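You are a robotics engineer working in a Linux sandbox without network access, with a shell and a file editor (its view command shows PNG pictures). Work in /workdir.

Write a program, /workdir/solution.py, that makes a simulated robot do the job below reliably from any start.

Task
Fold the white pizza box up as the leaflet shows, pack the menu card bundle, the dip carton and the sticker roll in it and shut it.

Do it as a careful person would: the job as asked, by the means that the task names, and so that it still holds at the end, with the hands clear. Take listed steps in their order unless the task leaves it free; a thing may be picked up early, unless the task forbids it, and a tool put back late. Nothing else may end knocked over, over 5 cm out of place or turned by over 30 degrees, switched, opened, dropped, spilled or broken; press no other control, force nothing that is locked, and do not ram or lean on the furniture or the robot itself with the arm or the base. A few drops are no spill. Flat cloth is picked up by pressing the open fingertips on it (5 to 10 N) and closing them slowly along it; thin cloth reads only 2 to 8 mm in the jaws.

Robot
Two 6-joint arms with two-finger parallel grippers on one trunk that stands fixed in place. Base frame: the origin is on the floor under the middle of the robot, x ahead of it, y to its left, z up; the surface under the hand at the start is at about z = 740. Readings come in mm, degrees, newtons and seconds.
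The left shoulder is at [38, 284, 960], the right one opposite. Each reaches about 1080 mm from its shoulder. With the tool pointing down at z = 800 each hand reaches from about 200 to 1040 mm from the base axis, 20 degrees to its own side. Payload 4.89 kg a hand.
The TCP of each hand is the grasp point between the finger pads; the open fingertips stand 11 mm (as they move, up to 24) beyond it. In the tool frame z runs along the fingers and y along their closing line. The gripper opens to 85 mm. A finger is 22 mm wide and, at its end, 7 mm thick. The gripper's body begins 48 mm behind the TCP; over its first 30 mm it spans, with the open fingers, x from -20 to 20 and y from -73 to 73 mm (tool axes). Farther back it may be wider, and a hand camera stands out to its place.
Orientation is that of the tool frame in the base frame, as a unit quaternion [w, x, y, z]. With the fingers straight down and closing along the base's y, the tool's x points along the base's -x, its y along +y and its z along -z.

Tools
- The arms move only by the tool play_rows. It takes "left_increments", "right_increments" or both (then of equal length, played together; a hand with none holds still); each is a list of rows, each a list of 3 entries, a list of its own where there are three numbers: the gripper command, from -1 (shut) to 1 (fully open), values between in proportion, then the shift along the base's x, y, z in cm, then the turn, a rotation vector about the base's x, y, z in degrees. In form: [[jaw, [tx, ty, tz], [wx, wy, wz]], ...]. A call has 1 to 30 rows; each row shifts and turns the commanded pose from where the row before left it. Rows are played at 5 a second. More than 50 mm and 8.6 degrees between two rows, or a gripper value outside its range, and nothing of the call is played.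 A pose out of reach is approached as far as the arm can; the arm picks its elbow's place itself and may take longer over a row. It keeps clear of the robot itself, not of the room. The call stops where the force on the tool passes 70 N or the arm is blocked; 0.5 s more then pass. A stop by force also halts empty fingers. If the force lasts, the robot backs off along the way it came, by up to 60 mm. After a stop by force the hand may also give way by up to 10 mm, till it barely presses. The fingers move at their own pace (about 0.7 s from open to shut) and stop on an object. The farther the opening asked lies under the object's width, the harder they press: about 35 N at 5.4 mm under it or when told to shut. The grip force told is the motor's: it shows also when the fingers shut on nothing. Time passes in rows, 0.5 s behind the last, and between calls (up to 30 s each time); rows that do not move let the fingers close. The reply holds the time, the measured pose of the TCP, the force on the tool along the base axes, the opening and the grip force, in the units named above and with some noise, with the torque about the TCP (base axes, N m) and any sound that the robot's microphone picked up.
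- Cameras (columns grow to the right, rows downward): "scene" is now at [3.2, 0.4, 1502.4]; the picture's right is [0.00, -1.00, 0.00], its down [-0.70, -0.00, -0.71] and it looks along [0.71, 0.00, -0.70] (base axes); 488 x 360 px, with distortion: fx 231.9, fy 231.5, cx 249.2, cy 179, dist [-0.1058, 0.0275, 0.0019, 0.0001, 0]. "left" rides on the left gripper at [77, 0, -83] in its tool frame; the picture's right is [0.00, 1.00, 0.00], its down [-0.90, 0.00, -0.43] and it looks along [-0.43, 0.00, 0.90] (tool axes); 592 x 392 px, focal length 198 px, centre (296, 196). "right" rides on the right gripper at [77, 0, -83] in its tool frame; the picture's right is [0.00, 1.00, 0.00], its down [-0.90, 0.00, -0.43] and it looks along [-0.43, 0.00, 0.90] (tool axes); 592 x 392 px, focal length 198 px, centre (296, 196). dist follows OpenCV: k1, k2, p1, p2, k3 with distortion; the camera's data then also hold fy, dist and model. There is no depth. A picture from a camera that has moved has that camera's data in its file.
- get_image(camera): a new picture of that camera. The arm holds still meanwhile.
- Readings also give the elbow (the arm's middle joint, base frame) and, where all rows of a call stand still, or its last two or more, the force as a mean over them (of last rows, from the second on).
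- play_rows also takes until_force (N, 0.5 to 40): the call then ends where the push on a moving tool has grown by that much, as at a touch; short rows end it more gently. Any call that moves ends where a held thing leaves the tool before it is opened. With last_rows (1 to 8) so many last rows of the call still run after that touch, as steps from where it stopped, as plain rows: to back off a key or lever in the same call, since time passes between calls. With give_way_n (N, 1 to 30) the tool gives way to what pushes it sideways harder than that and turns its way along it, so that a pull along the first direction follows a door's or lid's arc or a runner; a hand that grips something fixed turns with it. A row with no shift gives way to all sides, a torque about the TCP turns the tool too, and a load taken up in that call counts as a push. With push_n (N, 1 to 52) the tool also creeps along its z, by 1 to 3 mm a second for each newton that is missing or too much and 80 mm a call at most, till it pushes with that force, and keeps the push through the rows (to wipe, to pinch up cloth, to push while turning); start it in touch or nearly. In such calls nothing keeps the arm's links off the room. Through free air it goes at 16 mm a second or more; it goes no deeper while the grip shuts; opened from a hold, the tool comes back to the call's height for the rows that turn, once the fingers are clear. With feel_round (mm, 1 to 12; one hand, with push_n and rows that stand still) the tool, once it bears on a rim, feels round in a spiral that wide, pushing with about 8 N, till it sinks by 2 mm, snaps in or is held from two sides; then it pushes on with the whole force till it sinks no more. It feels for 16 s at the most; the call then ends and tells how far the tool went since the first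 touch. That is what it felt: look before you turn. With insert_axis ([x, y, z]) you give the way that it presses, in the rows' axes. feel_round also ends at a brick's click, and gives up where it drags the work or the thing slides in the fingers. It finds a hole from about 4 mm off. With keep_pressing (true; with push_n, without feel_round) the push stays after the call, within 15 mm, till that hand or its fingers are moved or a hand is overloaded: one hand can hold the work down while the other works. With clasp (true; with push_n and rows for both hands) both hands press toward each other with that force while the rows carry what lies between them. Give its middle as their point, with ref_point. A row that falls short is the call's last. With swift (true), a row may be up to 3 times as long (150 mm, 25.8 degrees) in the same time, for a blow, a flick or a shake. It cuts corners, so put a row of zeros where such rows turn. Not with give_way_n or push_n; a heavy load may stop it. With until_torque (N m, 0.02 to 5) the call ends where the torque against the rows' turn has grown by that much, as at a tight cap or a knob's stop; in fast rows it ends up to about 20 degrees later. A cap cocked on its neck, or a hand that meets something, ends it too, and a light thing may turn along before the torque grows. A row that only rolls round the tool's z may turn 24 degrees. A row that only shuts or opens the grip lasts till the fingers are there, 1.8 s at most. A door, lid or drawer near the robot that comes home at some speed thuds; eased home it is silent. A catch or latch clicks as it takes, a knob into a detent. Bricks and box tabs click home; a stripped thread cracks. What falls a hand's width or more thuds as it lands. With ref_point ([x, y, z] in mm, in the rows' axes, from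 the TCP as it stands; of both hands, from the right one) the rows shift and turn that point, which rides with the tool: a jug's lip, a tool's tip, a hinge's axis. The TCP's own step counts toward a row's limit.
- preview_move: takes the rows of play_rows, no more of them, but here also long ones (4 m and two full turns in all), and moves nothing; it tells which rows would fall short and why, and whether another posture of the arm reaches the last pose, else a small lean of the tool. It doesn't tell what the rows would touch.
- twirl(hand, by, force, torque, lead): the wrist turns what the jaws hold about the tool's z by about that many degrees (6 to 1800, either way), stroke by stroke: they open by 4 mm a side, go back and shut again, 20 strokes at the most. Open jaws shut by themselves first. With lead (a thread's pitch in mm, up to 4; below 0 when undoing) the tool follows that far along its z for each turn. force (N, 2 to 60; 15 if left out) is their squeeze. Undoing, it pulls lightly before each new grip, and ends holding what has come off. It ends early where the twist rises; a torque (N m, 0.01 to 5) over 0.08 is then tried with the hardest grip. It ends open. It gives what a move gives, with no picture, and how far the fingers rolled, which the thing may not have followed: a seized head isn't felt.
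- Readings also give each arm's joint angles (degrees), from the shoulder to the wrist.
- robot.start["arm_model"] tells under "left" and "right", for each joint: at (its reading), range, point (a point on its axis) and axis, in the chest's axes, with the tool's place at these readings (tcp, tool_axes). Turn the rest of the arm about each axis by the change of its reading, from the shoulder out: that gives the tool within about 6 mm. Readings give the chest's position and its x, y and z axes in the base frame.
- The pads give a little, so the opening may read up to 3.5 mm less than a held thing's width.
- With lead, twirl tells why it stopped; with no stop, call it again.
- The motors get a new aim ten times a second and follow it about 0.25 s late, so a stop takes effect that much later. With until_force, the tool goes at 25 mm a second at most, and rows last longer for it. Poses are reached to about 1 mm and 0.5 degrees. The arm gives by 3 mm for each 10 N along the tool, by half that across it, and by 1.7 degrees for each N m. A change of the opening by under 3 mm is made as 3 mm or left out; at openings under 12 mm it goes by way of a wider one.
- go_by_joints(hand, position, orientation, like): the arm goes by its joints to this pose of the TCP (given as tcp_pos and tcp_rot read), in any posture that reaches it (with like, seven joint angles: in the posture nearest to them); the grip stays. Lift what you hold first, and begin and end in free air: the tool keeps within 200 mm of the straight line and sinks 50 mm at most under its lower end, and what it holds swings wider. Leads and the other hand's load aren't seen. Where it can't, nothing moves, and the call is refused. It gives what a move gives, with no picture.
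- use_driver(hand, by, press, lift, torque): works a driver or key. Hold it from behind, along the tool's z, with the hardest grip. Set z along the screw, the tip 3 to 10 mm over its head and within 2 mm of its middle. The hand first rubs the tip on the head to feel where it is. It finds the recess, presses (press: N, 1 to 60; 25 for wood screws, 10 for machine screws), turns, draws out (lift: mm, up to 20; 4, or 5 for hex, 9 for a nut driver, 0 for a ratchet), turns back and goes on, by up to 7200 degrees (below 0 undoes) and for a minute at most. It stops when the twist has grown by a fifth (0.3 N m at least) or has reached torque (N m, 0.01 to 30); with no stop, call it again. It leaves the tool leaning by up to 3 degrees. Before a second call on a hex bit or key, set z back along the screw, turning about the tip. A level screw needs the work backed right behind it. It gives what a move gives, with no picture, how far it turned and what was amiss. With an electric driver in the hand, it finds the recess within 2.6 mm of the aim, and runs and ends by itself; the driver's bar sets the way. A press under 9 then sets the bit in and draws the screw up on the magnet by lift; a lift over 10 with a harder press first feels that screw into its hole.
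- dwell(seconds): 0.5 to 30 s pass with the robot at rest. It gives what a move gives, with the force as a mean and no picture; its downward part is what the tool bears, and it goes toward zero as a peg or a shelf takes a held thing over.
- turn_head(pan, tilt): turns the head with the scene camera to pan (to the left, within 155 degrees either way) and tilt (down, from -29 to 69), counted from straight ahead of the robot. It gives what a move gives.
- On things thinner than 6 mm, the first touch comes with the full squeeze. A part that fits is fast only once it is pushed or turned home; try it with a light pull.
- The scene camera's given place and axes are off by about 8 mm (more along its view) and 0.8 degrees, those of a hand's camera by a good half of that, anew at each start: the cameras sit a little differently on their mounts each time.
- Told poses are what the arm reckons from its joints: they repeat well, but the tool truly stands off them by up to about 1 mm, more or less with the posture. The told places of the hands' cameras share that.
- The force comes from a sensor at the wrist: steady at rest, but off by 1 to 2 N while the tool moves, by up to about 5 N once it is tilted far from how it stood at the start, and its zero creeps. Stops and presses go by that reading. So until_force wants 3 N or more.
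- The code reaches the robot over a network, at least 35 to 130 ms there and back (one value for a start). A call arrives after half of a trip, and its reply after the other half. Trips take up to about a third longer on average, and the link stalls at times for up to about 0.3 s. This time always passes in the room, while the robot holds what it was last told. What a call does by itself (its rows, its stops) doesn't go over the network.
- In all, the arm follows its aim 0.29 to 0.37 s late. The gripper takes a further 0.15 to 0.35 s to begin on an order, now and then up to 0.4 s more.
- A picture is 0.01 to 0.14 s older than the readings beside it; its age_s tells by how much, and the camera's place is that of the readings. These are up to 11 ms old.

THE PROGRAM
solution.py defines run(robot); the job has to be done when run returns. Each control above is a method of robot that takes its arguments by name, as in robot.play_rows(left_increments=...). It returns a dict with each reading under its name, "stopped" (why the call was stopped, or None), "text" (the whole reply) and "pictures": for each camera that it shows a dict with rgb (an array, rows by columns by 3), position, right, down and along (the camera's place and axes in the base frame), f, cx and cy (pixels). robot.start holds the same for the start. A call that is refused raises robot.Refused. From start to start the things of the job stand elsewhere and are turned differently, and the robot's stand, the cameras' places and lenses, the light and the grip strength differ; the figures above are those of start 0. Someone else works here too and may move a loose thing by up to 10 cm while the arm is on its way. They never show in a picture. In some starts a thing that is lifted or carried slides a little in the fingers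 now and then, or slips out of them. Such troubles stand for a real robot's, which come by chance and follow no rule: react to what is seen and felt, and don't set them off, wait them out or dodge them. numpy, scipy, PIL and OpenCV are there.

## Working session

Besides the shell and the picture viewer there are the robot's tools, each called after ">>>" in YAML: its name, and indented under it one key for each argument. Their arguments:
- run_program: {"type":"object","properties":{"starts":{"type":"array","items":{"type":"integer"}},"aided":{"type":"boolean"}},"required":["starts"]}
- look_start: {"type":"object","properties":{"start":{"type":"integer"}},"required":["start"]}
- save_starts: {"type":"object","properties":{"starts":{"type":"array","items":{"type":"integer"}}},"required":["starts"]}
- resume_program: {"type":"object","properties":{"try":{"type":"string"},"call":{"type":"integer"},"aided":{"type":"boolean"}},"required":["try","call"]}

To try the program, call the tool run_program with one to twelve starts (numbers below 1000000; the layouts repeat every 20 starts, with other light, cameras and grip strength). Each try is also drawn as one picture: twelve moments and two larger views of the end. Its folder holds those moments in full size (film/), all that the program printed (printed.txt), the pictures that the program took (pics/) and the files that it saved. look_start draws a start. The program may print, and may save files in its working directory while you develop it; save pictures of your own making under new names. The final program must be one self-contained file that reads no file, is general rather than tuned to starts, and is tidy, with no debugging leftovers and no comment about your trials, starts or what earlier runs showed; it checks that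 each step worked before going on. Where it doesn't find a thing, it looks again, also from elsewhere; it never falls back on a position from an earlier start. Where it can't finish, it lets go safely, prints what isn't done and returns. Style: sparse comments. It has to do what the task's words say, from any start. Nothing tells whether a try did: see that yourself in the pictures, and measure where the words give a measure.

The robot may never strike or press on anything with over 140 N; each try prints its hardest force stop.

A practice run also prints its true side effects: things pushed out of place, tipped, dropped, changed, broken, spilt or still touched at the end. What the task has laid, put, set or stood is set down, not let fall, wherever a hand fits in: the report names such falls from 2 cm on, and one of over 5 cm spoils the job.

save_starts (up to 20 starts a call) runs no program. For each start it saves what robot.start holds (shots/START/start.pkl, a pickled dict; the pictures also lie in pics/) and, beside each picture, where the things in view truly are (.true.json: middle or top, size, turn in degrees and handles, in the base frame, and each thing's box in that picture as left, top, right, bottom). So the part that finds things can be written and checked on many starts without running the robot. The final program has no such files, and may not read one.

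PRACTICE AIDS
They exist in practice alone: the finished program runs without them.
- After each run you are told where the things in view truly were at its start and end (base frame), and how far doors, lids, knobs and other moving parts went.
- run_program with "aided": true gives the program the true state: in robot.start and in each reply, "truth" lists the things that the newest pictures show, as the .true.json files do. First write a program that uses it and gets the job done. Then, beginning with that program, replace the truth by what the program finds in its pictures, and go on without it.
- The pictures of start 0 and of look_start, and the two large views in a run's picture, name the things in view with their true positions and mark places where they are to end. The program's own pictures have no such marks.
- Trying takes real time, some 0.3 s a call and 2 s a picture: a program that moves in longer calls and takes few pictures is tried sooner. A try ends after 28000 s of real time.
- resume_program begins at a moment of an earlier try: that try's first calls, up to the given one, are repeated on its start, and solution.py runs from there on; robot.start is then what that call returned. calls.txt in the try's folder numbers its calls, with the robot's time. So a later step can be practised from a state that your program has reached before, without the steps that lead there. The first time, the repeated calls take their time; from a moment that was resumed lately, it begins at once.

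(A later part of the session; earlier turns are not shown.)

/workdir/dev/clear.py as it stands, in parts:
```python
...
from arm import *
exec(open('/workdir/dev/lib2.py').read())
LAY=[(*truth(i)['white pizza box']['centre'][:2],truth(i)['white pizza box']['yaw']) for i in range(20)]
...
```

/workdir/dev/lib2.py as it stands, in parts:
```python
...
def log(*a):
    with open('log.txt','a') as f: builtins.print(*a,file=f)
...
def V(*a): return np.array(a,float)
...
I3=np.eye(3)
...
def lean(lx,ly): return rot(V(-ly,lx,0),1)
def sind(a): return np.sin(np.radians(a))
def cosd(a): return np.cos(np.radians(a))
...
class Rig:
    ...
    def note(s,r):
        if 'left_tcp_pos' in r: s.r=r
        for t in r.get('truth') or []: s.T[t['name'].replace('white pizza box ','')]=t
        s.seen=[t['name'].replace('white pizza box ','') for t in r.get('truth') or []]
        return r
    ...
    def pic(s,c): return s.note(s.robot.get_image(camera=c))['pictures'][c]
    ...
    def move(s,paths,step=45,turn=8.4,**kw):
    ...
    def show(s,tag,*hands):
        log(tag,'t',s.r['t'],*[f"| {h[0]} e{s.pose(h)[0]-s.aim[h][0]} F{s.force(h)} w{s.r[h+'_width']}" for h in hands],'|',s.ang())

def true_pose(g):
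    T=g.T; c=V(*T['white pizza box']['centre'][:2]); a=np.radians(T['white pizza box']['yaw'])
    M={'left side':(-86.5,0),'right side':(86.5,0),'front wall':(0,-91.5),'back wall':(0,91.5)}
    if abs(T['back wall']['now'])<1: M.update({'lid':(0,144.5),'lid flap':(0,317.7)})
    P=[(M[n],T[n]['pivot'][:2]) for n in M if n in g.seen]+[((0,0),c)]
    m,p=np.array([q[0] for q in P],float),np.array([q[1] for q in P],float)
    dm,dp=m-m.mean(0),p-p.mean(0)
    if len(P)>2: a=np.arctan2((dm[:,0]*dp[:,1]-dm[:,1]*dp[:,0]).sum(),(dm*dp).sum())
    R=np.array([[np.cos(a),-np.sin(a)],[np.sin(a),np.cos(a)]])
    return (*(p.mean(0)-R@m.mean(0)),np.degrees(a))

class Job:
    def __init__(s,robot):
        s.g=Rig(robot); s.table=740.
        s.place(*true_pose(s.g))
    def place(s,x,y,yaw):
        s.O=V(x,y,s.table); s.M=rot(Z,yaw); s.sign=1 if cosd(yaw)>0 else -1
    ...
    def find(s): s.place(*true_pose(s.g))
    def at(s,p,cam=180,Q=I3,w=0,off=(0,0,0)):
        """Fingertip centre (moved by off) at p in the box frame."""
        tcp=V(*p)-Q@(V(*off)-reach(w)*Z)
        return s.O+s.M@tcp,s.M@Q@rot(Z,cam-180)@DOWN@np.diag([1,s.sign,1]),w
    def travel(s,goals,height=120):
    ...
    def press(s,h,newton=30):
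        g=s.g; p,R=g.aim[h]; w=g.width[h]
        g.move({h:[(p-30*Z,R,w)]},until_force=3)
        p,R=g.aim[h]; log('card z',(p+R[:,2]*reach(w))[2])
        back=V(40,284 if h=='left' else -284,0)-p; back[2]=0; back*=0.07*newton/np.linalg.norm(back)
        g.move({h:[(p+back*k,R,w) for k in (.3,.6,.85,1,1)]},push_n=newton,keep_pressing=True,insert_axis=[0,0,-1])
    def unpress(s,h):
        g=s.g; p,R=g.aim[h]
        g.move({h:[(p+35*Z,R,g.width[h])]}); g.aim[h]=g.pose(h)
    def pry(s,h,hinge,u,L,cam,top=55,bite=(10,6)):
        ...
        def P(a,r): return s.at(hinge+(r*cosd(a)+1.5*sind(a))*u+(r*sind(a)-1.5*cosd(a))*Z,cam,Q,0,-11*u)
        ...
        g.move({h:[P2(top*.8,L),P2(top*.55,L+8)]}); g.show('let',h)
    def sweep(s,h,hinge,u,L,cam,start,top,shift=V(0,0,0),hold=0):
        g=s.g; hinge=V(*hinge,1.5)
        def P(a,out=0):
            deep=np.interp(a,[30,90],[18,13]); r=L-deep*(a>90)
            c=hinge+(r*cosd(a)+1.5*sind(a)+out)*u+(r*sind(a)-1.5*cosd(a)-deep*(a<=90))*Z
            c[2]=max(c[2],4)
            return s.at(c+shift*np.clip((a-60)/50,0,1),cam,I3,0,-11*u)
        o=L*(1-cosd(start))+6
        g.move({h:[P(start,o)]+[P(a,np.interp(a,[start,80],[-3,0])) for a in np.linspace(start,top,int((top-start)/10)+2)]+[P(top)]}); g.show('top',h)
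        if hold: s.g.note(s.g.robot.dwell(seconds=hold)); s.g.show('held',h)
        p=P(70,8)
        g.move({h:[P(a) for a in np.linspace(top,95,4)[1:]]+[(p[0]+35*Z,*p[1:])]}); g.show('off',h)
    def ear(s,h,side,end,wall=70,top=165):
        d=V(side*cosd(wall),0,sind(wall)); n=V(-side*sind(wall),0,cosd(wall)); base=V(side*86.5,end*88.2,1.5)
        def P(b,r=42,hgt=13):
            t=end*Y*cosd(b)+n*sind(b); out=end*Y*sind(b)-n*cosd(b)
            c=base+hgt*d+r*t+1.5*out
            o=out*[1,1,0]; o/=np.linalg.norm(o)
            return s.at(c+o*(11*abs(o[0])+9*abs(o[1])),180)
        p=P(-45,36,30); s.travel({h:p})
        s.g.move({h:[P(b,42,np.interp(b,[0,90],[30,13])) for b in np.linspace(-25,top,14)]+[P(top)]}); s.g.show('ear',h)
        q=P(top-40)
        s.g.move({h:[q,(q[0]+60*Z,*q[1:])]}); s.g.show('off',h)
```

```bash
cd /workdir
cat > dev/e5.py <<'E'
def run(robot):
    j=Job(robot); g=j.g
    j.unpress(j.L)
    j.travel({j.L:j.at((0,50,15),180,lean(0,25))})
    j.press(j.L,35); g.pic(j.L); g.pic(j.F); j.find(); g.show('hold',j.L)
    j.pry(j.F,(0,-91.5),-Y,109.2,270,bite=(6,6))
    j.sweep(j.F,(0,-91.5),-Y,109.2,270,22,90,back=False)
    for y,z in ((-80,92),(-65,86),(-55,78),(-48,68),(-48,58),(-52,48)):
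        g.move({j.F:[j.at((0,y,z),270,I3,0,11*Y)]}); g.pic(j.L); g.show(f'{y} {z}',j.F)
    g.move({j.F:[j.at((0,y,z),270,I3,0,11*Y) for y,z in ((-55,70),(-80,100),(-120,130))]}); g.pic(j.F); g.show('off',j.F)
E
python3 - <<'E'
s=open('/workdir/dev/lib2.py').read()
s=s.replace("shift=V(0,0,0),hold=0)","shift=V(0,0,0),hold=0,back=True)").replace("        p=P(70,8)\n","        if not back: return\n        p=P(70,8)\n")
s=s.replace("        s.g=Rig(robot); s.table=740.\n","        s.g=Rig(robot); s.table=740.\n        if 'white pizza box' not in s.g.T or 'back wall' not in s.g.T: [s.g.pic(c) for c in ('left','right','scene')]\n")
s=s.replace("if abs(T['back wall']['now'])<1","if abs(T.get('back wall',{'now':9})['now'])<1")
open('/workdir/dev/lib2.py','w').write(s)
E
cat dev/lib2.py dev/e5.py > solution.py
```

```text
(no output)
```

>>> resume_program:
  try: "016_start16"
  call: 48
  aided: true

```text
start 16: the program ran to its end; ended at 140 s after 26 calls; force stops 0; side effects: pizza is still touched; picture: runs/017_start16/film.png
truly, at the start (base frame, mm): white pizza box middle [656.0, 1.0, 741.0], turned 2.0 degrees; menu card bundle middle [650.0, 486.0, 749.0], turned 155.0 degrees; white pizza box inside top [656.0, 3.0, 743.0], turned 2.0 degrees; dip carton middle [657.0, -266.0, 752.0], turned 23.0 degrees; sticker roll middle [626.0, -421.0, 751.0], turned 28.0 degrees; white pizza box inner wall middle [663.0, -176.0, 741.0], turned to -0.0 degrees (shut 90.0, open 0.0); white pizza box left lid wing middle [545.0, 232.0, 741.0], turned to 0.0 degrees (shut 90.0, open 0.0); white pizza box left back ear middle [539.0, 115.0, 741.0], turned to 0.0 degrees (shut 90.0, open 0.0); white pizza box lid middle [647.0, 232.0, 741.0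], turned to 0.0 degrees (shut 90.0, open 0.0); white pizza box wall top middle [661.0, -147.0, 741.0], turned to -0.0 degrees (shut 90.0, open 0.0); white pizza box back wall middle [652.0, 120.0, 741.0], turned to -0.0 degrees (shut 90.0, open 0.0); white pizza box front wall middle [660.0, -117.0, 741.0], turned to -0.0 degrees (shut 90.0, open 0.0); white pizza box lid flap middle [643.0, 341.0, 741.0], turned to 0.0 degrees (shut 90.0, open 0.0); white pizza box left front ear middle [547.0, -120.0, 741.0], turned to -0.0 degrees (shut 90.0, open 0.0); white pizza box right lid wing middle [750.0, 240.0, 741.0], turned to 0.0 degrees (shut 90.0, open 0.0); white pizza box left side middle [543.0, -3.0, 741.0], turned to 0.0 degrees (shut 90.0, open 0.0)
truly, at the end (base frame, mm): white pizza box middle [658.0, 4.0, 741.0], turned 2.0 degrees; menu card bundle middle [650.0, 486.0, 749.0], turned 155.0 degrees; white pizza box inside top [658.0, 6.0, 743.0], turned 2.0 degrees; dip carton middle [657.0, -266.0, 752.0], turned 23.0 degrees; sticker roll middle [626.0, -421.0, 751.0], turned 28.0 degrees; white pizza box back wall middle [654.0, 122.0, 741.0], turned to 0.1 degrees (shut 90.0, open 0.0); white pizza box left back ear middle [589.0, 93.0, 775.0], turned to 84.7 degrees (shut 90.0, open 0.0); white pizza box left side middle [564.0, 1.0, 767.0], turned to 74.4 degrees (shut 90.0, open 0.0); white pizza box right side middle [756.0, 7.0, 765.0], turned to 64.0 degrees (shut 90.0, open 0.0); white pizza box left front ear middle [595.0, -89.0, 775.0], turned to 85.3 degrees (shut 90.0, open 0.0); white pizza box right front ear middle [733.0, -86.0, 778.0], turned to 82.8 degrees (shut 90.0, open 0.0); white pizza box wall top middle [662.0, -144.0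, 742.0], turned to 2.7 degrees (shut 90.0, open 0.0); white pizza box front wall middle [661.0, -114.0, 742.0], turned to 0.1 degrees (shut 90.0, open 0.0); white pizza box inner wall middle [663.0, -174.0, 742.0], turned to -1.6 degrees (shut 90.0, open 0.0); white pizza box lid middle [650.0, 235.0, 742.0], turned to -0.1 degrees (shut 90.0, open 0.0); white pizza box right lid wing middle [753.0, 242.0, 742.0], turned to 0.1 degrees (shut 90.0, open 0.0)
truly, parts that move: white pizza box inner wall turns from 90 (shut) to 0 (open) degrees: -0 at the start, -1.6 to -0 on the way, -1.6 at the end; white pizza box left lid wing turns from 90 (shut) to 0 (open) degrees: 0 at the start, 0 to 0.1 on the way, 0.1 at the end; white pizza box left back ear turns from 90 (shut) to 0 (open) degrees: 0 at the start, 0 to 165.2 on the way, 84.7 at the end; white pizza box lid turns from 90 (shut) to 0 (open) degrees: 0 at the start, -0.1 to 0.1 on the way, -0.1 at the end; white pizza box wall top turns from 90 (shut) to 0 (open) degrees: -0 at the start, -0 to 2.7 on the way, 2.7 at the end; white pizza box back wall turns from 90 (shut) to 0 (open) degrees: -0 at the start, -0.2 to 0.1 on the way, 0.1 at the end; white pizza box front wall turns from 90 (shut) to 0 (open) degrees: -0 at the start, -0 to 0.1 on the way, 0.1 at the end; white pizza box lid flap turns from 90 (shut) to 0 (open) degrees: 0 at the start, 0 to 0 on the way, 0 at the end
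```

```bash
cd /workdir && dev/last
```

```text
/workdir/runs/017_start16
card z 743.8089115565294
hold t 120.7 | l e[ 2.1 -0.4 -1.3] F[-3.2  0.2 33.6] w0.0 | box 658 2 741 2.0 0 lbe=85 lfe=85 ls=74 rbe=82 rfe=83 rs=64
dz -0.4729980201802846
bite t 125.6 | r e[ 0.4 -5.8  1.1] F[ -0.9 -18.    5.8] w0.0 | box 658 4 741 2.0 0 lbe=85 lfe=85 ls=74 rbe=82 rfe=83 rs=64
pried t 127.5 | r e[-0.1  0.6  0. ] F[ 0.1 -0.3 -0.4] w0.0 | box 658 4 741 2.0 0 iw=-2 lbe=85 lfe=85 ls=74 rbe=82 rfe=83 rs=64 wt=3
let t 128.7 | r e[ 0.3 -0.   0.2] F[-0.2  0.1 -0.3] w0.0 | box 658 4 741 2.0 0 iw=-2 lbe=85 lfe=85 ls=74 rbe=82 rfe=83 rs=64 wt=3
top t 131.5 | r e[0.2 0.3 0.4] F[0.4 0.1 0.2] w0.0 | box 658 4 741 2.0 0 iw=-2 lbe=85 lfe=85 ls=74 rbe=82 rfe=83 rs=64 wt=3
-80 92 t 132.5 | r e[0.2 0.  0.2] F[ 0.3 -0.8 -0.3] w0.0 | box 658 4 741 2.0 0 iw=-2 lbe=85 lfe=85 ls=74 rbe=82 rfe=83 rs=64 wt=3
-65 86 t 133.5 | r e[ 0.4  0.2 -0.2] F[ 0.1 -0.5  0.7] w0.0 | box 658 4 741 2.0 0 iw=-2 lbe=85 lfe=85 ls=74 rbe=82 rfe=83 rs=64 wt=3
-55 78 t 134.6 | r e[ 0.3 -0.1  0.7] F[ 0.5  0.  -0.5] w0.0 | box 658 4 741 2.0 0 iw=-2 lbe=85 lfe=85 ls=74 rbe=82 rfe=83 rs=64 wt=3
-48 68 t 135.6 | r e[0.7 0.1 0.5] F[ 0.4 -0.7  0. ] w0.0 | box 658 4 741 2.0 0 iw=-2 lbe=85 lfe=85 ls=74 rbe=82 rfe=83 rs=64 wt=3
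-48 58 t 136.8 | r e[0.3 0.2 0.1] F[ 0.2  0.6 -0.1] w0.0 | box 658 4 741 2.0 0 iw=-2 lbe=85 lfe=85 ls=74 rbe=82 rfe=83 rs=64 wt=3
-52 48 t 137.9 | r e[0.  0.3 0.3] F[-0.1 -0.4 -0.3] w0.0 | box 658 4 741 2.0 0 iw=-2 lbe=85 lfe=85 ls=74 rbe=82 rfe=83 rs=64 wt=3
off t 139.5 | r e[ 0.4  0.1 -0.2] F[ 0.3  0.9 -0.1] w0.0 | box 658 4 741 2.0 0 iw=-2 lbe=85 lfe=85 ls=74 rbe=82 rfe=83 rs=64 wt=3
```

```bash
cd /workdir && cat > dev/e5.py <<'E'
def run(robot):
    j=Job(robot); g=j.g
    j.unpress(j.L)
    j.travel({j.L:j.at((0,50,15),180,lean(0,25))})
    j.press(j.L,35); g.pic(j.L); g.pic(j.F); j.find(); g.show('hold',j.L)
    j.pry(j.F,(0,-148),-Y,53.5,270,top=60)
    def go(*yz):
        g.move({j.F:[j.at((0,y,z),270,I3,0,11*Y) for y,z in yz]}); g.show(f'{yz[-1]}',j.F)
    go((-206,4),(-196,4),(-190,14),(-183,26)); go((-174,38),(-163,50)); go((-150,60),(-135,68)); go((-120,73),(-105,76))
    for y,z in ((-90,77),(-75,77),(-62,74),(-52,67),(-48,58),(-52,48)):
        go((y,z))
    g.pic(j.L)
    go((-55,70),(-80,100),(-120,130)); g.pic(j.F); g.show('off',j.F)
E
cat dev/lib2.py dev/e5.py > solution.py; cat > dev/last <<'E'
#!/bin/bash
d=$(ls -d /workdir/runs/* | tail -1); echo $d; cat $(find $d -name log.txt) | cut -c1-260 | sed -e 's/  */ /g'
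E
```

```text
(no output)
```

>>> resume_program:
  try: "016_start16"
  call: 48
  aided: true

```text
start 16: the program ran to its end; ended at 141 s after 24 calls; force stops 0; side effects: pizza is still touched; picture: runs/018_start16/film.png
truly, at the start (base frame, mm): white pizza box middle [656.0, 1.0, 741.0], turned 2.0 degrees; menu card bundle middle [650.0, 486.0, 749.0], turned 155.0 degrees; white pizza box inside top [656.0, 3.0, 743.0], turned 2.0 degrees; dip carton middle [657.0, -266.0, 752.0], turned 23.0 degrees; sticker roll middle [626.0, -421.0, 751.0], turned 28.0 degrees; white pizza box inner wall middle [663.0, -176.0, 741.0], turned to -0.0 degrees (shut 90.0, open 0.0); white pizza box left lid wing middle [545.0, 232.0, 741.0], turned to 0.0 degrees (shut 90.0, open 0.0); white pizza box left back ear middle [539.0, 115.0, 741.0], turned to 0.0 degrees (shut 90.0, open 0.0); white pizza box lid middle [647.0, 232.0, 741.0], turned to 0.0 degrees (shut 90.0, open 0.0); white pizza box wall top middle [661.0, -147.0, 741.0], turned to -0.0 degrees (shut 90.0, open 0.0); white pizza box back wall middle [652.0, 120.0, 741.0], turned to -0.0 degrees (shut 90.0, open 0.0); white pizza box front wall middle [660.0, -117.0, 741.0], turned to -0.0 degrees (shut 90.0, open 0.0); white pizza box lid flap middle [643.0, 341.0, 741.0], turned to 0.0 degrees (shut 90.0, open 0.0); white pizza box left front ear middle [547.0, -120.0, 741.0], turned to -0.0 degrees (shut 90.0, open 0.0); white pizza box right lid wing middle [750.0, 240.0, 741.0], turned to 0.0 degrees (shut 90.0, open 0.0); white pizza box left side middle [543.0, -3.0, 741.0], turned to 0.0 degrees (shut 90.0, open 0.0)
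truly, at the end (base frame, mm): white pizza box middle [658.0, 5.0, 741.0], turned 2.0 degrees; menu card bundle middle [650.0, 486.0, 749.0], turned 155.0 degrees; white pizza box inside top [658.0, 7.0, 743.0], turned 2.0 degrees; dip carton middle [657.0, -266.0, 752.0], turned 23.0 degrees; sticker roll middle [626.0, -421.0, 751.0], turned 28.0 degrees; white pizza box back wall middle [654.0, 123.0, 742.0], turned to 0.0 degrees (shut 90.0, open 0.0); white pizza box left back ear middle [591.0, 94.0, 774.0], turned to 84.7 degrees (shut 90.0, open 0.0); white pizza box inner wall middle [662.0, -127.0, 812.0], turned to 38.3 degrees (shut 90.0, open 0.0); white pizza box left side middle [565.0, 2.0, 767.0], turned to 76.6 degrees (shut 90.0, open 0.0); white pizza box wall top middle [662.0, -125.0, 783.0], turned to 3.9 degrees (shut 90.0, open 0.0); white pizza box right side middle [754.0, 8.0, 766.0], turned to 67.8 degrees (shut 90.0, open 0.0); white pizza box front wall middle [661.0, -105.0, 761.0], turned to 47.0 degrees (shut 90.0, open 0.0); white pizza box left front ear middle [597.0, -88.0, 774.0], turned to 85.4 degrees (shut 90.0, open 0.0); white pizza box right front ear middle [730.0, -85.0, 777.0], turned to 82.9 degrees (shut 90.0, open 0.0); white pizza box lid middle [650.0, 236.0, 742.0], turned to -0.0 degrees (shut 90.0, open 0.0); white pizza box right lid wing middle [753.0, 243.0, 742.0], turned to 0.1 degrees (shut 90.0, open 0.0)
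truly, parts that move: white pizza box inner wall turns from 90 (shut) to 0 (open) degrees: -0 at the start, -0 to 70 on the way, 38.3 at the end; white pizza box left lid wing turns from 90 (shut) to 0 (open) degrees: 0 at the start, 0 to 0.1 on the way, 0.1 at the end; white pizza box left back ear turns from 90 (shut) to 0 (open) degrees: 0 at the start, 0 to 84.8 on the way, 84.7 at the end; white pizza box lid turns from 90 (shut) to 0 (open) degrees: 0 at the start, -0.1 to 0 on the way, -0 at the end; white pizza box wall top turns from 90 (shut) to 0 (open) degrees: -0 at the start, -0 to 15.4 on the way, 3.9 at the end; white pizza box back wall turns from 90 (shut) to 0 (open) degrees: -0 at the start, -0 to -0 on the way, 0 at the end; white pizza box front wall turns from 90 (shut) to 0 (open) degrees: -0 at the start, -0 to 93.8 on the way, 47 at the end; white pizza box lid flap turns from 90 (shut) to 0 (open) degrees: 0 at the start, 0 to 0 on the way, 0 at the end
```

```bash
cd /workdir && dev/last
```

```text
/workdir/runs/018_start16
card z 743.8089115565294
hold t 120.7 | l e[ 2.1 -0.4 -1.3] F[-3.2 0.2 33.6] w0.0 | box 658 2 741 2.0 0 lbe=85 lfe=85 ls=74 rbe=82 rfe=83 rs=64
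dz -0.4729980201802846
bite t 125.6 | r e[ 0.9 -7.1 1.1] F[ -0.5 -21.3 4.5] w0.0 | box 658 6 741 2.0 0 lbe=85 lfe=85 ls=74 rbe=82 rfe=83 rs=64
pried t 127.5 | r e[ 0.8 -2.9 2.9] F[ 0.2 -8.7 6.8] w0.0 | box 658 6 741 2.0 0 iw=43 lbe=85 lfe=85 ls=74 rbe=82 rfe=83 rs=64 wt=14
let t 128.7 | r e[ 0.3 -0. -0.3] F[-0.1 -0.1 -0.1] w0.0 | box 658 6 741 2.0 0 iw=17 lbe=85 lfe=85 ls=74 rbe=82 rfe=83 rs=64
(-183, 26) t 130.3 | r e[ 1. -2.3 1.3] F[-0.4 -8.7 3.7] w0.0 | box 658 6 741 2.0 0 iw=36 lbe=85 lfe=85 ls=74 rbe=82 rfe=83 rs=64 wt=9
(-163, 50) t 131.5 | r e[ 0.3 -1.1 0. ] F[ 1.4 -4.5 0.9] w0.0 | box 658 6 741 2.0 0 fw=9 iw=48 lbe=85 lfe=85 ls=74 rbe=82 rfe=83 rs=64 wt=15
(-135, 68) t 132.6 | r e[ 0.5 -1.1 -0.3] F[ 0.4 -3.8 0.8] w0.0 | box 658 6 741 2.0 0 fw=25 iw=60 lbe=85 lfe=85 ls=74 rbe=82 rfe=83 rs=64 wt=15
(-105, 76) t 133.8 | r e[ 0.4 -1. 0.4] F[ 0.6 -3. 1.5] w0.0 | box 658 5 741 2.0 0 fw=44 iw=69 lbe=85 lfe=85 ls=74 rbe=82 rfe=83 rs=64 wt=15
(-90, 77) t 134.7 | r e[ 0.3 -0.4 1. ] F[ 0.6 -3. 1.4] w0.0 | box 658 5 741 2.0 0 fw=56 iw=70 lbe=85 lfe=85 ls=74 rbe=82 rfe=83 rs=64 wt=15
(-75, 77) t 135.7 | r e[ 0.2 -0.3 0.8] F[ 1.2 -2.6 1.9] w0.0 | box 658 5 741 2.0 0 fw=67 iw=69 lbe=85 lfe=85 ls=74 rbe=82 rfe=83 rs=64 wt=14
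(-62, 74) t 136.6 | r e[ 0.3 -0.3 1.1] F[ 0.1 -1.6 2.1] w0.0 | box 658 5 741 2.0 0 fw=78 iw=68 lbe=85 lfe=86 ls=74 rbe=82 rfe=95 rs=64 wt=14
(-52, 67) t 137.6 | r e[0.3 1. 3.4] F[-0.1 0.8 8.1] w0.0 | box 658 5 741 2.0 0 fw=87 iw=68 lbe=85 lfe=95 ls=75 rbe=82 rfe=111 rs=66 wt=13
(-48, 58) t 138.6 | r e[0.2 2.9 7.8] F[-3.2 5. 16. ] w0.0 | box 658 5 741 2.0 0 fw=92 iw=68 lbe=85 lfe=104 ls=76 rbe=82 rfe=120 rs=68 wt=12
(-52, 48) t 139.5 | r e[ 0.5 6.7 15.5] F[-4.4 12.9 29.8] w0.0 | box 658 5 741 2.0 0 fw=94 iw=70 lbe=85 lfe=106 ls=76 rbe=82 rfe=124 rs=70 wt=12
(-120, 130) t 141.2 | r e[ 0.1 -0.2 -0.2] F[ 0.1 0.4 -0.5] w0.0 | box 658 5 741 2.0 0 fw=47 iw=38 lbe=85 lfe=85 ls=77 rbe=82 rfe=83 rs=68 wt=4
off t 141.2 | r e[ 0.1 -0.2 -0.2] F[ 0.1 0.4 -0.5] w0.0 | box 658 5 741 2.0 0 fw=47 iw=38 lbe=85 lfe=85 ls=77 rbe=82 rfe=83 rs=68 wt=4
```

```bash
cd /workdir
python3 - <<'E'
s=open('/workdir/dev/lib2.py').read()
s=s.replace("if hold: s.g.note(s.g.robot.dwell(seconds=hold)); s.g.show('held',h)","""while hold>0:
            s.g.note(s.g.robot.dwell(seconds=min(hold,30))); hold-=30
            if hold<=0: s.g.show('held',h)""")
open('/workdir/dev/lib2.py','w').write(s)
E
cat > dev/e4.py <<'E'
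def run(robot):
    j=Job(robot); g=j.g
    j.travel({j.F:j.at((-150,-60,150),180)})
    for side in (-1,1):
        j.travel({j.L:j.at((-side*45,25,15),180,lean(0,25))})
        j.press(j.L,40); g.show('hold',j.L)
        g.pic(j.F); j.find()
        j.pry(j.F,(side*86.5,25),side*X,53.5,180)
        if side<0:
            for k,hold in enumerate((2,4,10,30,60)):
                j.sweep(j.F,(side*86.5,-35 if k else 15),side*X,53.5,180,55 if k else 25,138,-50*Y*(k==0),hold=hold)
        else:
            for k,(top,hold) in enumerate(((150,0),(160,0),(168,0),(168,5))):
                j.sweep(j.F,(side*86.5,-35 if k else 15),side*X,53.5,180,55 if k else 25,top,-50*Y*(k==0),hold=hold)
        j.travel({j.F:j.at((0,-150,120),180)})
        j.unpress(j.L)
    g.pic(j.F); g.show('end')
    j.travel({j.L:j.at((0,200,15),90,lean(0,15))}); j.press(j.L); g.pic(j.L)
    for side,end in ((1,-1),(1,1),(-1,1),(-1,-1)):
        j.find()
        j.ear(j.F,side,end,90)
    j.travel({j.F:j.at((0,-150,120),270)})
    g.pic(j.F); g.show('end')
E
cat dev/lib2.py dev/e4.py > solution.py
```

```text
(no output)
```

>>> run_program:
  starts: [16]
  aided: true

```text
start 16: the program ran to its end; ended at 242 s after 67 calls; force stops 0; side effects: pizza lid is still touched; picture: runs/019_start16/film.png
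truly, at the start (base frame, mm): white pizza box middle [656.0, 1.0, 741.0], turned 2.0 degrees; menu card bundle middle [650.0, 486.0, 749.0], turned 155.0 degrees; white pizza box inside top [656.0, 3.0, 743.0], turned 2.0 degrees; dip carton middle [657.0, -266.0, 752.0], turned 23.0 degrees; sticker roll middle [626.0, -421.0, 751.0], turned 28.0 degrees; white pizza box inner wall middle [663.0, -176.0, 741.0], turned to -0.0 degrees (shut 90.0, open 0.0); white pizza box left lid wing middle [545.0, 232.0, 741.0], turned to 0.0 degrees (shut 90.0, open 0.0); white pizza box left back ear middle [539.0, 115.0, 741.0], turned to 0.0 degrees (shut 90.0, open 0.0); white pizza box lid middle [647.0, 232.0, 741.0], turned to 0.0 degrees (shut 90.0, open 0.0); white pizza box wall top middle [661.0, -147.0, 741.0], turned to -0.0 degrees (shut 90.0, open 0.0); white pizza box back wall middle [652.0, 120.0, 741.0], turned to -0.0 degrees (shut 90.0, open 0.0); white pizza box front wall middle [660.0, -117.0, 741.0], turned to -0.0 degrees (shut 90.0, open 0.0); white pizza box lid flap middle [643.0, 341.0, 741.0], turned to 0.0 degrees (shut 90.0, open 0.0); white pizza box left front ear middle [547.0, -120.0, 741.0], turned to -0.0 degrees (shut 90.0, open 0.0); white pizza box right lid wing middle [750.0, 240.0, 741.0], turned to 0.0 degrees (shut 90.0, open 0.0); white pizza box left side middle [543.0, -3.0, 741.0], turned to 0.0 degrees (shut 90.0, open 0.0)
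truly, at the end (base frame, mm): white pizza box middle [650.0, 5.0, 742.0], turned 0.0 degrees; menu card bundle middle [650.0, 486.0, 749.0], turned 155.0 degrees; white pizza box inside top [650.0, 7.0, 743.0], turned 0.0 degrees; dip carton middle [657.0, -266.0, 752.0], turned 23.0 degrees; sticker roll middle [626.0, -421.0, 751.0], turned 28.0 degrees; white pizza box lid middle [652.0, 236.0, 741.0], turned to 0.0 degrees (shut 90.0, open 0.0); white pizza box back wall middle [651.0, 123.0, 741.0], turned to -0.0 degrees (shut 90.0, open 0.0); white pizza box left lid wing middle [549.0, 240.0, 742.0], turned to 0.1 degrees (shut 90.0, open 0.0); white pizza box right lid wing middle [754.0, 239.0, 742.0], turned to 0.1 degrees (shut 90.0, open 0.0); white pizza box right back ear middle [710.0, 97.0, 770.0], turned to 83.1 degrees (shut 90.0, open 0.0); white pizza box left back ear middle [586.0, 98.0, 775.0], turned to 82.5 degrees (shut 90.0, open 0.0); white pizza box lid flap middle [652.0, 345.0, 741.0], turned to 0.0 degrees (shut 90.0, open 0.0); white pizza box left front ear middle [585.0, -86.0, 775.0], turned to 83.1 degrees (shut 90.0, open 0.0); white pizza box wall top middle [650.0, -143.0, 742.0], turned to 1.2 degrees (shut 90.0, open 0.0); white pizza box right front ear middle [709.0, -84.0, 770.0], turned to 88.7 degrees (shut 90.0, open 0.0); white pizza box inner wall middle [650.0, -172.0, 743.0], turned to 0.6 degrees (shut 90.0, open 0.0)
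truly, parts that move: white pizza box inner wall turns from 90 (shut) to 0 (open) degrees: -0 at the start, -0 to 0.6 on the way, 0.6 at the end; white pizza box left lid wing turns from 90 (shut) to 0 (open) degrees: 0 at the start, 0 to 0.1 on the way, 0.1 at the end; white pizza box left back ear turns from 90 (shut) to 0 (open) degrees: 0 at the start, 0 to 160.8 on the way, 82.5 at the end; white pizza box lid turns from 90 (shut) to 0 (open) degrees: 0 at the start, 0 to 0 on the way, 0 at the end; white pizza box wall top turns from 90 (shut) to 0 (open) degrees: -0 at the start, -0 to 1.3 on the way, 1.2 at the end; white pizza box back wall turns from 90 (shut) to 0 (open) degrees: -0 at the start, -0 to -0 on the way, -0 at the end; white pizza box front wall turns from 90 (shut) to 0 (open) degrees: -0 at the start, -0 to 0.1 on the way, 0 at the end; white pizza box lid flap turns from 90 (shut) to 0 (open) degrees: 0 at the start, 0 to 0 on the way, 0 at the end
```

```bash
cd /workdir && dev/last | sed -e 's/r e\[[^]]*\] //' -e 's/w0.0 | box//'
```

```text
/workdir/runs/019_start16
card z 744.0874265276005
hold t 8.6 | l e[ 2.7 -0.7 -1.8] F[-4.8 0.2 39.2]  656 1 741 2.0 0
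dz -0.4729980201802846
bite t 14.3 | F[-17.7 -2.3 7.2]  658 2 741 2.0 0
pried t 16.2 | F[-9.7 0.1 3.4]  659 2 741 2.0 0 ls=48
let t 17.4 | F[0.6 0.5 0. ]  659 2 741 2.0 0 ls=20
top t 21.1 | F[-2.4 1.4 3.7]  659 2 741 2.0 0 ls=132
held t 23.7 | F[-2.2 1.5 3.7]  659 2 741 2.0 0 ls=132
off t 25.5 | F[ 0.6 -0.3 -0.4]  659 2 741 2.0 0 ls=74
top t 28.8 | F[-1.7 -0.6 4. ]  659 2 741 2.0 0 ls=133
held t 33.4 | F[-1.3 -0.2 3.5]  659 2 741 2.0 0 ls=133
off t 35.0 | F[ 0.9 -0.1 -0.7]  659 2 741 2.0 0 ls=78
top t 38.3 | F[-1.1 -0.5 2.9]  659 2 741 2.0 0 ls=133
held t 48.9 | F[-0.8 -0.3 2.7]  659 2 741 2.0 0 ls=133
off t 50.5 | F[ 0.6 0.1 -0.5]  659 2 741 2.0 0 ls=79
top t 53.8 | F[-1.4 -0.8 3.4]  659 2 741 2.0 0 ls=132
held t 84.4 | F[-1.1 -0.3 3.5]  659 2 741 2.0 0 ls=132
off t 85.9 | F[ 0.4 -0.4 0.4]  659 2 741 2.0 0 ls=79
top t 89.3 | F[-1.3 0.4 3.1]  659 2 741 2.0 0 ls=132
held t 150.4 | F[-0.9 -0.1 3.1]  659 2 741 2.0 0 ls=132
off t 152.0 | F[ 0.4 -0.1 -0.6]  659 2 741 2.0 0 ls=79
card z 743.8278756692135
hold t 160.9 | l e[ 2.4 -0.7 -1.5] F[-5.3 0.7 39.9]  658 2 741 2.0 0 ls=79
dz -0.4729980201802846
bite t 166.6 | F[24.1 2.5 0.1]  657 2 741 2.0 0 ls=79 rs=1
pried t 168.6 | F[9.5 0.5 3.7]  656 2 741 2.0 0 ls=79 rs=51
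let t 169.7 | F[ 0.7 -0.6 0.3]  657 2 741 2.0 0 ls=79 rs=22
top t 173.7 | F[ 5.5 -0.1 7.5]  657 2 741 2.0 0 ls=79 rbe=-9 rfe=-9 rs=140
off t 175.4 | F[ 0.3 -0.5 -0.4]  657 2 741 2.0 0 ls=79 rs=71
top t 179.2 | F[ 8.9 0.9 13.4]  657 2 741 2.0 0 ls=79 rbe=-21 rfe=-21 rs=145
off t 180.7 | F[ 0.2 -0.5 -0.4]  657 2 741 2.0 0 ls=79 rbe=-8 rfe=-8 rs=77
top t 184.7 | F[ 6.3 -0.5 19.7]  657 2 741 2.0 0 ls=79 rbe=-35 rfe=-35 rs=149
off t 186.2 | F[ 0.4 0.2 -0.5]  657 2 741 2.0 0 ls=79 rbe=-18 rfe=-18 rs=82
top t 190.2 | F[ 5.7 0. 15.6]  657 2 741 2.0 0 ls=79 rbe=-49 rfe=-49 rs=153
held t 195.8 | F[ 3. 0.5 10.6]  657 2 741 2.0 0 ls=79 rbe=-72 rfe=-72 rs=159
off t 197.3 | F[-0.3 -0.3 -0.7]  657 2 741 2.0 0 ls=79 rbe=-39 rfe=-39 rs=94
end t 200.4 | box 657 2 742 2.0 0 ls=79 rbe=-39 rfe=-39 rs=93
card z 745.1668878115165
ear t 213.8 | F[-0.6 -0.5 0. ]  650 5 742 0.0 0 rbe=-39 rfe=172 rs=86 wt=1
off t 215.2 | F[ 0.7 0.3 -0.3]  650 5 742 0.0 0 rbe=-39 rfe=90 rs=85 wt=1
ear t 221.5 | F[-0.7 0. 0.8]  650 5 742 0.0 0 ls=79 rbe=162 rfe=89 rs=88
off t 222.8 | F[ 0.1 -0.2 -1.1]  650 5 742 0.0 0 ls=79 rbe=84 rfe=89 rs=87
ear t 228.9 | F[ 0.9 -0.1 0.1]  650 5 742 0.0 0 lbe=161 ls=76 rbe=83 rs=87
off t 230.3 | F[-0.2 -0.3 -0.2]  650 5 742 0.0 0 lbe=84 ls=75 rbe=83 rfe=89 rs=87
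ear t 236.6 | F[1. 0.1 0.3]  650 5 742 0.0 0 lbe=82 lfe=162 ls=76 rbe=83 rfe=89 wt=1
off t 238.0 | F[ 0.8 -0.9 -0.8]  650 5 742 0.0 0 lbe=82 lfe=84 ls=75 rbe=83 rfe=89 wt=1
end t 241.5 | box 650 5 742 0.0 0 lbe=82 lfe=83 rbe=83 rfe=89 wt=1
```

```bash
cd /workdir
python3 - <<'E'
s=open('/workdir/dev/lib2.py').read()
a=s.index("    def ear(")
s=s[:a]+'''    def ear(s,h,side,end,wall=86,top=155):
        d=V(side*cosd(wall),0,sind(wall)); n=V(-side*sind(wall),0,cosd(wall)); base=V(side*86.5,end*88.2,1.5)
        def P(b,r=44,hgt=9):
            t=end*Y*cosd(b)+n*sind(b); out=end*Y*sind(b)-n*cosd(b)
            c=base+hgt*d+r*t+1.5*out
            o=out*[1,1,0]; o/=np.linalg.norm(o)
            return s.at(c+o*(11*abs(o[0])+9*abs(o[1])),180)
        p=P(-45,40,20); s.travel({h:p},70)
        s.g.move({h:[P(b,44,np.interp(b,[0,90],[20,9])) for b in np.linspace(-25,top,14)]+[P(top)]*8}); s.g.show('ear',h)
        q=P(top-50)
        s.g.move({h:[q,(q[0]+60*Z,*q[1:])]}); s.g.show('off',h)
'''
open('/workdir/dev/lib2.py','w').write(s)
E
cat > dev/e4.py <<'E'
def run(robot):
    j=Job(robot); g=j.g
    j.travel({j.F:j.at((-150,-60,150),180)})
    for side in (-1,1):
        j.travel({j.L:j.at((-side*45,25,15),180,lean(0,25))})
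        j.press(j.L,40)
        g.pic(j.F); j.find()
        j.pry(j.F,(side*86.5,25),side*X,53.5,180)
        j.sweep(j.F,(side*86.5,15),side*X,53.5,180,22,160,-50*Y,hold=6)
        j.travel({j.F:j.at((0,-150,120),180)})
        j.unpress(j.L)
    g.pic(j.F)
    j.travel({j.L:j.at((0,200,15),90,lean(0,15))}); j.press(j.L); g.pic(j.L)
    for side,end in ((1,-1),(1,1),(-1,1),(-1,-1)):
        j.find()
        j.ear(j.F,side,end)
    j.travel({j.F:j.at((0,-150,120),270)})
    j.unpress(j.L)
    j.travel({j.L:j.at((0,50,15),180,lean(0,25))})
    j.press(j.L,35); g.pic(j.L); g.pic(j.F); j.find(); g.show('hold',j.L)
    j.pry(j.F,(0,-148),-Y,53.5,270,top=60)
    def go(*yz):
        g.move({j.F:[j.at((0,y,z),270,I3,0,11*Y) for y,z in yz]}); g.show(f'{yz[-1]}',j.F)
    go((-206,4),(-196,4),(-190,14),(-183,26),(-174,38),(-163,50),(-150,60),(-135,68),(-120,73),(-105,76),(-90,77),(-75,77),(-62,74))
    go((-90,80),(-120,85),(-160,90))
    j.travel({j.F:j.at((0,-175,70),180,lean(0,-20),30,18*Y)},90); g.pic(j.F); j.find(); g.show('ready')
    def st(*yzt,w=30):
        g.move({j.F:[j.at((0,y,z),180,lean(0,-t),w,(w/2+3)*Y) for y,z,t in yzt]}); g.show(f'{yzt[-1]}',j.F)
    st((-150,72,20),(-130,78,20),(-110,84,20),(-95,86,20))
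    st((-82,83,20),(-72,76,20)); st((-65,68,20),(-62,60,20)); st((-61,50,14)); st((-61,40,7)); st((-61,30,0));st((-61,20,0))
    for w in (20,12,0):
        g.move({j.F:[j.at((0,-88,20),180,I3,w)]*4}); g.show(f'w{w}',j.F)
    g.move({j.F:[j.at((0,-88,20),180,I3,30)]*4+[j.at((0,-88,100),180,I3,30)]}); g.pic(j.F); g.show('end',j.F)
E
cat dev/lib2.py dev/e4.py > solution.py
```

```text
(no output)
```

>>> run_program:
  starts: [16]
  aided: true

```text
start 16: the program ran to its end; ended at 156 s after 77 calls; force stops 0; side effects: pizza is still touched; picture: runs/020_start16/film.png
truly, at the start (base frame, mm): white pizza box middle [656.0, 1.0, 741.0], turned 2.0 degrees; menu card bundle middle [650.0, 486.0, 749.0], turned 155.0 degrees; white pizza box inside top [656.0, 3.0, 743.0], turned 2.0 degrees; dip carton middle [657.0, -266.0, 752.0], turned 23.0 degrees; sticker roll middle [626.0, -421.0, 751.0], turned 28.0 degrees; white pizza box inner wall middle [663.0, -176.0, 741.0], turned to -0.0 degrees (shut 90.0, open 0.0); white pizza box left lid wing middle [545.0, 232.0, 741.0], turned to 0.0 degrees (shut 90.0, open 0.0); white pizza box left back ear middle [539.0, 115.0, 741.0], turned to 0.0 degrees (shut 90.0, open 0.0); white pizza box lid middle [647.0, 232.0, 741.0], turned to 0.0 degrees (shut 90.0, open 0.0); white pizza box wall top middle [661.0, -147.0, 741.0], turned to -0.0 degrees (shut 90.0, open 0.0); white pizza box back wall middle [652.0, 120.0, 741.0], turned to -0.0 degrees (shut 90.0, open 0.0); white pizza box front wall middle [660.0, -117.0, 741.0], turned to -0.0 degrees (shut 90.0, open 0.0); white pizza box lid flap middle [643.0, 341.0, 741.0], turned to 0.0 degrees (shut 90.0, open 0.0); white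 pizza box left front ear middle [547.0, -120.0, 741.0], turned to -0.0 degrees (shut 90.0, open 0.0); white pizza box right lid wing middle [750.0, 240.0, 741.0], turned to 0.0 degrees (shut 90.0, open 0.0); white pizza box left side middle [543.0, -3.0, 741.0], turned to 0.0 degrees (shut 90.0, open 0.0)
truly, at the end (base frame, mm): white pizza box middle [658.0, 4.0, 741.0], turned 1.0 degrees; menu card bundle middle [650.0, 486.0, 749.0], turned 155.0 degrees; white pizza box inside top [658.0, 6.0, 743.0], turned 1.0 degrees; dip carton middle [633.0, -318.0, 752.0], turned 21.0 degrees; sticker roll middle [626.0, -421.0, 751.0], turned 28.0 degrees; white pizza box back wall middle [655.0, 122.0, 741.0], turned to 0.1 degrees (shut 90.0, open 0.0); white pizza box inner wall middle [661.0, -98.0, 802.0], turned to 71.8 degrees (shut 90.0, open 0.0); white pizza box left back ear middle [597.0, 94.0, 769.0], turned to 84.2 degrees (shut 90.0, open 0.0); white pizza box right back ear middle [715.0, 98.0, 770.0], turned to 82.7 degrees (shut 90.0, open 0.0); white pizza box wall top middle [661.0, -121.0, 787.0], turned to 28.7 degrees (shut 90.0, open 0.0); white pizza box front wall middle [661.0, -104.0, 762.0], turned to 51.8 degrees (shut 90.0, open 0.0); white pizza box right side middle [746.0, 6.0, 768.0], turned to 86.5 degrees (shut 90.0, open 0.0); white pizza box left side middle [570.0, 2.0, 768.0], turned to 87.7 degrees (shut 90.0, open 0.0); white pizza box right front ear middle [719.0, -85.0, 770.0], turned to 84.6 degrees (shut 90.0, open 0.0); white pizza box left front ear middle [602.0, -88.0, 769.0], turned to 85.6 degrees (shut 90.0, open 0.0); white pizza box lid middle [652.0, 235.0, 742.0], turned to -0.1 degrees (shut 90.0, open 0.0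)
truly, parts that move: white pizza box inner wall turns from 90 (shut) to 0 (open) degrees: -0 at the start, -0 to 122.3 on the way, 71.8 at the end; white pizza box left lid wing turns from 90 (shut) to 0 (open) degrees: 0 at the start, 0 to 0.1 on the way, 0.1 at the end; white pizza box left back ear turns from 90 (shut) to 0 (open) degrees: 0 at the start, -49.8 to 155 on the way, 84.2 at the end; white pizza box lid turns from 90 (shut) to 0 (open) degrees: 0 at the start, -0.1 to 0 on the way, -0.1 at the end; white pizza box wall top turns from 90 (shut) to 0 (open) degrees: -0 at the start, -0 to 58.5 on the way, 28.7 at the end; white pizza box back wall turns from 90 (shut) to 0 (open) degrees: -0 at the start, -0 to 0.1 on the way, 0.1 at the end; white pizza box front wall turns from 90 (shut) to 0 (open) degrees: -0 at the start, -0 to 90.6 on the way, 51.8 at the end; white pizza box lid flap turns from 90 (shut) to 0 (open) degrees: 0 at the start, 0 to 0 on the way, 0 at the end
```

```bash
cd /workdir && dev/last | sed -e 's/r e\[[^]]*\] //' -e 's/w0.0 | box//' | grep -v -e '^dz' -e '^card' -e '^bite' -e '^let'
```

```text
/workdir/runs/020_start16
pried t 16.2 | F[-9.7 0.1 3.4]  659 2 741 2.0 0 ls=48
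top t 21.6 | F[-10.5 -2.2 16.2]  659 2 741 2.0 0 lbe=-26 lfe=-26 ls=147
held t 28.1 | F[-3.4 0. 8.1]  659 2 741 2.0 0 lbe=-50 lfe=-50 ls=152
off t 29.9 | F[ 0.5 -0.5 -0.4]  659 2 741 2.0 0 lbe=-25 lfe=-25 ls=89
pried t 46.4 | F[9.2 0.3 2.9]  656 2 741 2.0 0 lbe=-25 lfe=-25 ls=89 rs=51
top t 51.7 | F[ 6.2 -0.1 14.4]  656 2 741 2.0 0 lbe=-25 lfe=-25 ls=89 rbe=-18 rfe=-18 rs=144
held t 58.3 | F[ 4.5 -0.4 11.6]  657 2 741 2.0 0 lbe=-25 lfe=-25 ls=89 rbe=-28 rfe=-28 rs=147
off t 60.1 | F[ 0.1 0.2 -0.8]  657 2 741 2.0 0 lbe=-25 lfe=-25 ls=89 rbe=-12 rfe=-12 rs=86
ear t 78.2 | F[-0.1 -0.4 -0.4]  656 3 742 1.0 0 lbe=-25 rbe=-12 rfe=153 rs=84 wt=1
off t 79.6 | F[ 0.2 0. -0.1]  656 3 742 1.0 0 lbe=-25 rbe=-12 rfe=84 rs=82 wt=1
ear t 86.9 | F[-0.5 1.1 -0.8]  657 3 742 1.0 0 lbe=-25 ls=89 rbe=152 rfe=83 rs=85
off t 88.2 | F[0.3 0.2 0.1]  657 3 742 1.0 0 lbe=-25 ls=89 rbe=83 rfe=83 rs=82
ear t 95.4 | F[0.8 0. 0.1]  657 2 742 1.0 0 lbe=155 lfe=-25 ls=88 rbe=83 rs=82
off t 96.7 | F[ 0.6 0.2 -0.6]  657 2 742 1.0 0 lbe=85 lfe=-25 ls=83 rbe=83 rfe=83 rs=82
ear t 104.0 | F[ 1.1 -0.1 -0.7]  657 2 742 1.0 0 lbe=84 lfe=153 ls=88 rbe=83 rfe=83 wt=1
off t 105.4 | F[ 0.1 -0.2 -0.2]  657 2 742 1.0 0 lbe=84 lfe=84 ls=83 rbe=83 rfe=83 wt=1
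hold t 117.5 | l e[ 2.2 -0.5 -1.4] F[-3.7 0.3 33.7]  657 2 741 1.0 0 lbe=84 lfe=84 ls=83 rbe=83 rfe=83 rs=82 wt=1
pried t 124.4 | F[ 1.1 -9.3 7.4]  658 6 741 2.0 0 iw=44 lbe=84 lfe=84 ls=83 rbe=83 rfe=83 rs=82 wt=14
(-62, 74) t 129.1 | F[ 0. -1.2 1.7]  658 6 741 1.0 0 fw=77 iw=69 lbe=84 lfe=87 ls=83 rbe=83 rfe=87 rs=82 wt=14
(-160, 90) t 130.4 | F[ 0.3 -0.3 -0.9]  658 6 741 1.0 0 fw=35 iw=34 lbe=84 lfe=84 ls=83 rbe=83 rfe=83 rs=82 wt=4
ready t 134.4 | box 658 5 741 1.0 0 fw=35 iw=34 lbe=84 lfe=84 ls=83 rbe=83 rfe=83 rs=82 wt=4
(-95, 86, 20) t 136.0 | F[-0.2 -1.4 0.1] w29.6 | box 658 5 741 1.0 0 fw=73 iw=43 lbe=84 lfe=87 ls=83 rbe=83 rfe=86 rs=82 wt=6
(-72, 76, 20) t 137.2 | F[-0.2 -1.6 3. ] w30.0 | box 658 5 741 1.0 0 fw=83 iw=56 lbe=84 lfe=88 ls=83 rbe=83 rfe=88 rs=82 wt=10
(-62, 60, 20) t 138.3 | F[-1.2 -0.9 5.8] w31.3 | box 658 5 741 1.0 0 fw=90 iw=75 lbe=84 lfe=90 ls=83 rbe=83 rfe=90 rs=82 wt=14
(-61, 50, 14) t 139.3 | F[ 0.9 -0.9 4.9] w30.4 | box 658 5 741 1.0 0 fw=91 iw=94 lbe=84 lfe=91 ls=83 rbe=83 rfe=92 rs=82 wt=14
(-61, 40, 7) t 140.4 | F[ 1.2 -0.2 9.8] w31.3 | box 658 5 741 1.0 0 fw=91 iw=104 lbe=84 lfe=92 ls=83 rbe=83 rfe=91 rs=82 wt=15
(-61, 30, 0) t 141.6 | F[-2.6 -0.2 18.7] w35.7 | box 658 5 741 1.0 0 fw=90 iw=110 lbe=84 lfe=90 ls=83 rbe=83 rfe=90 rs=83 wt=18
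(-61, 20, 0) t 142.5 | F[-4. 3.2 25.4] w41.2 | box 658 5 741 1.0 0 fw=89 iw=112 lbe=84 lfe=90 ls=84 rbe=83 rfe=90 rs=84 wt=21
STOP stopped in row 4 (right hand): the held thing left the tool; the commanded pose is now the measured one
STOP stopped in row 2 (right hand): the held thing left the tool; the commanded pose is now the measured one
STOP stopped in row 2 (right hand): the held thing left the tool; the commanded pose is now the measured one
w20 t 148.7 | F[2.1 3.1 4.2] w20.8 | box 658 5 741 1.0 0 fw=90 iw=122 lbe=84 lfe=90 ls=87 rbe=83 rfe=90 rs=87 wt=42
w12 t 150.9 | F[1.1 3.7 2. ] w14.1 | box 658 4 741 1.0 0 fw=90 iw=122 lbe=84 lfe=90 ls=87 rbe=83 rfe=90 rs=87 wt=48
w0 t 153.5 | F[ 2.4 -2.1 1. ] w9.2 | box 658 4 741 1.0 0 fw=90 iw=121 lbe=84 lfe=90 ls=88 rbe=83 rfe=90 rs=88 wt=58
end t 155.9 | F[ 0.3 -0.2 0.1] w30.4 | box 658 4 741 1.0 0 fw=52 iw=72 lbe=84 lfe=86 ls=88 rbe=83 rfe=85 rs=86 wt=29
```

```bash
cd /workdir && cat > dev/e5.py <<'E'
def run(robot):
    j=Job(robot); g=j.g; g.width[j.F]=30
    g.pic(j.F); j.find()
    j.travel({j.F:j.at((0,-150,75),180,lean(0,-20),30,18*Y)},90); g.show('ready')
    def st(*yzt,w=30):
        g.move({j.F:[j.at((0,y,z),180,lean(0,-t),w,(w/2+3)*Y) for y,z,t in yzt]}); g.show(f'{yzt[-1]}',j.F)
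    st((-130,75,20),(-110,76,20),(-95,78,20))
    st((-82,78,20),(-72,74,20)); st((-65,68,20),(-62,60,20)); st((-61,50,14)); st((-61,40,7)); st((-61,30,0))
    for w in (20,0):
        g.move({j.F:[j.at((0,-88,28),180,I3,w)]*4}); g.show(f'w{w}',j.F)
    for z in (24,20,15,10):
        g.move({j.F:[j.at((0,-88,z),180,I3,0)]}); g.show(f'z{z}',j.F)
    g.move({j.F:[j.at((0,-88,10),180,I3,20)]*4}); g.show('open',j.F)
    g.move({j.F:[j.at((0,-88,100),180,I3,30)]}); g.pic(j.F); g.show('end',j.F)
E
cat dev/lib2.py dev/e5.py > solution.py; cat > dev/last <<'E'
#!/bin/bash
d=$(ls -d /workdir/runs/* | tail -1); echo $d; cat $(find $d -name log.txt) | cut -c1-260 | sed -e 's/  */ /g' -e 's/w0.0 | box//' | grep -v -e '^dz' -e '^card' | if [ -z "$1" ]; then cat; else sed -E "s/ ($1)=[-0-9]+//g"; fi
E
```

```text
(no output)
```

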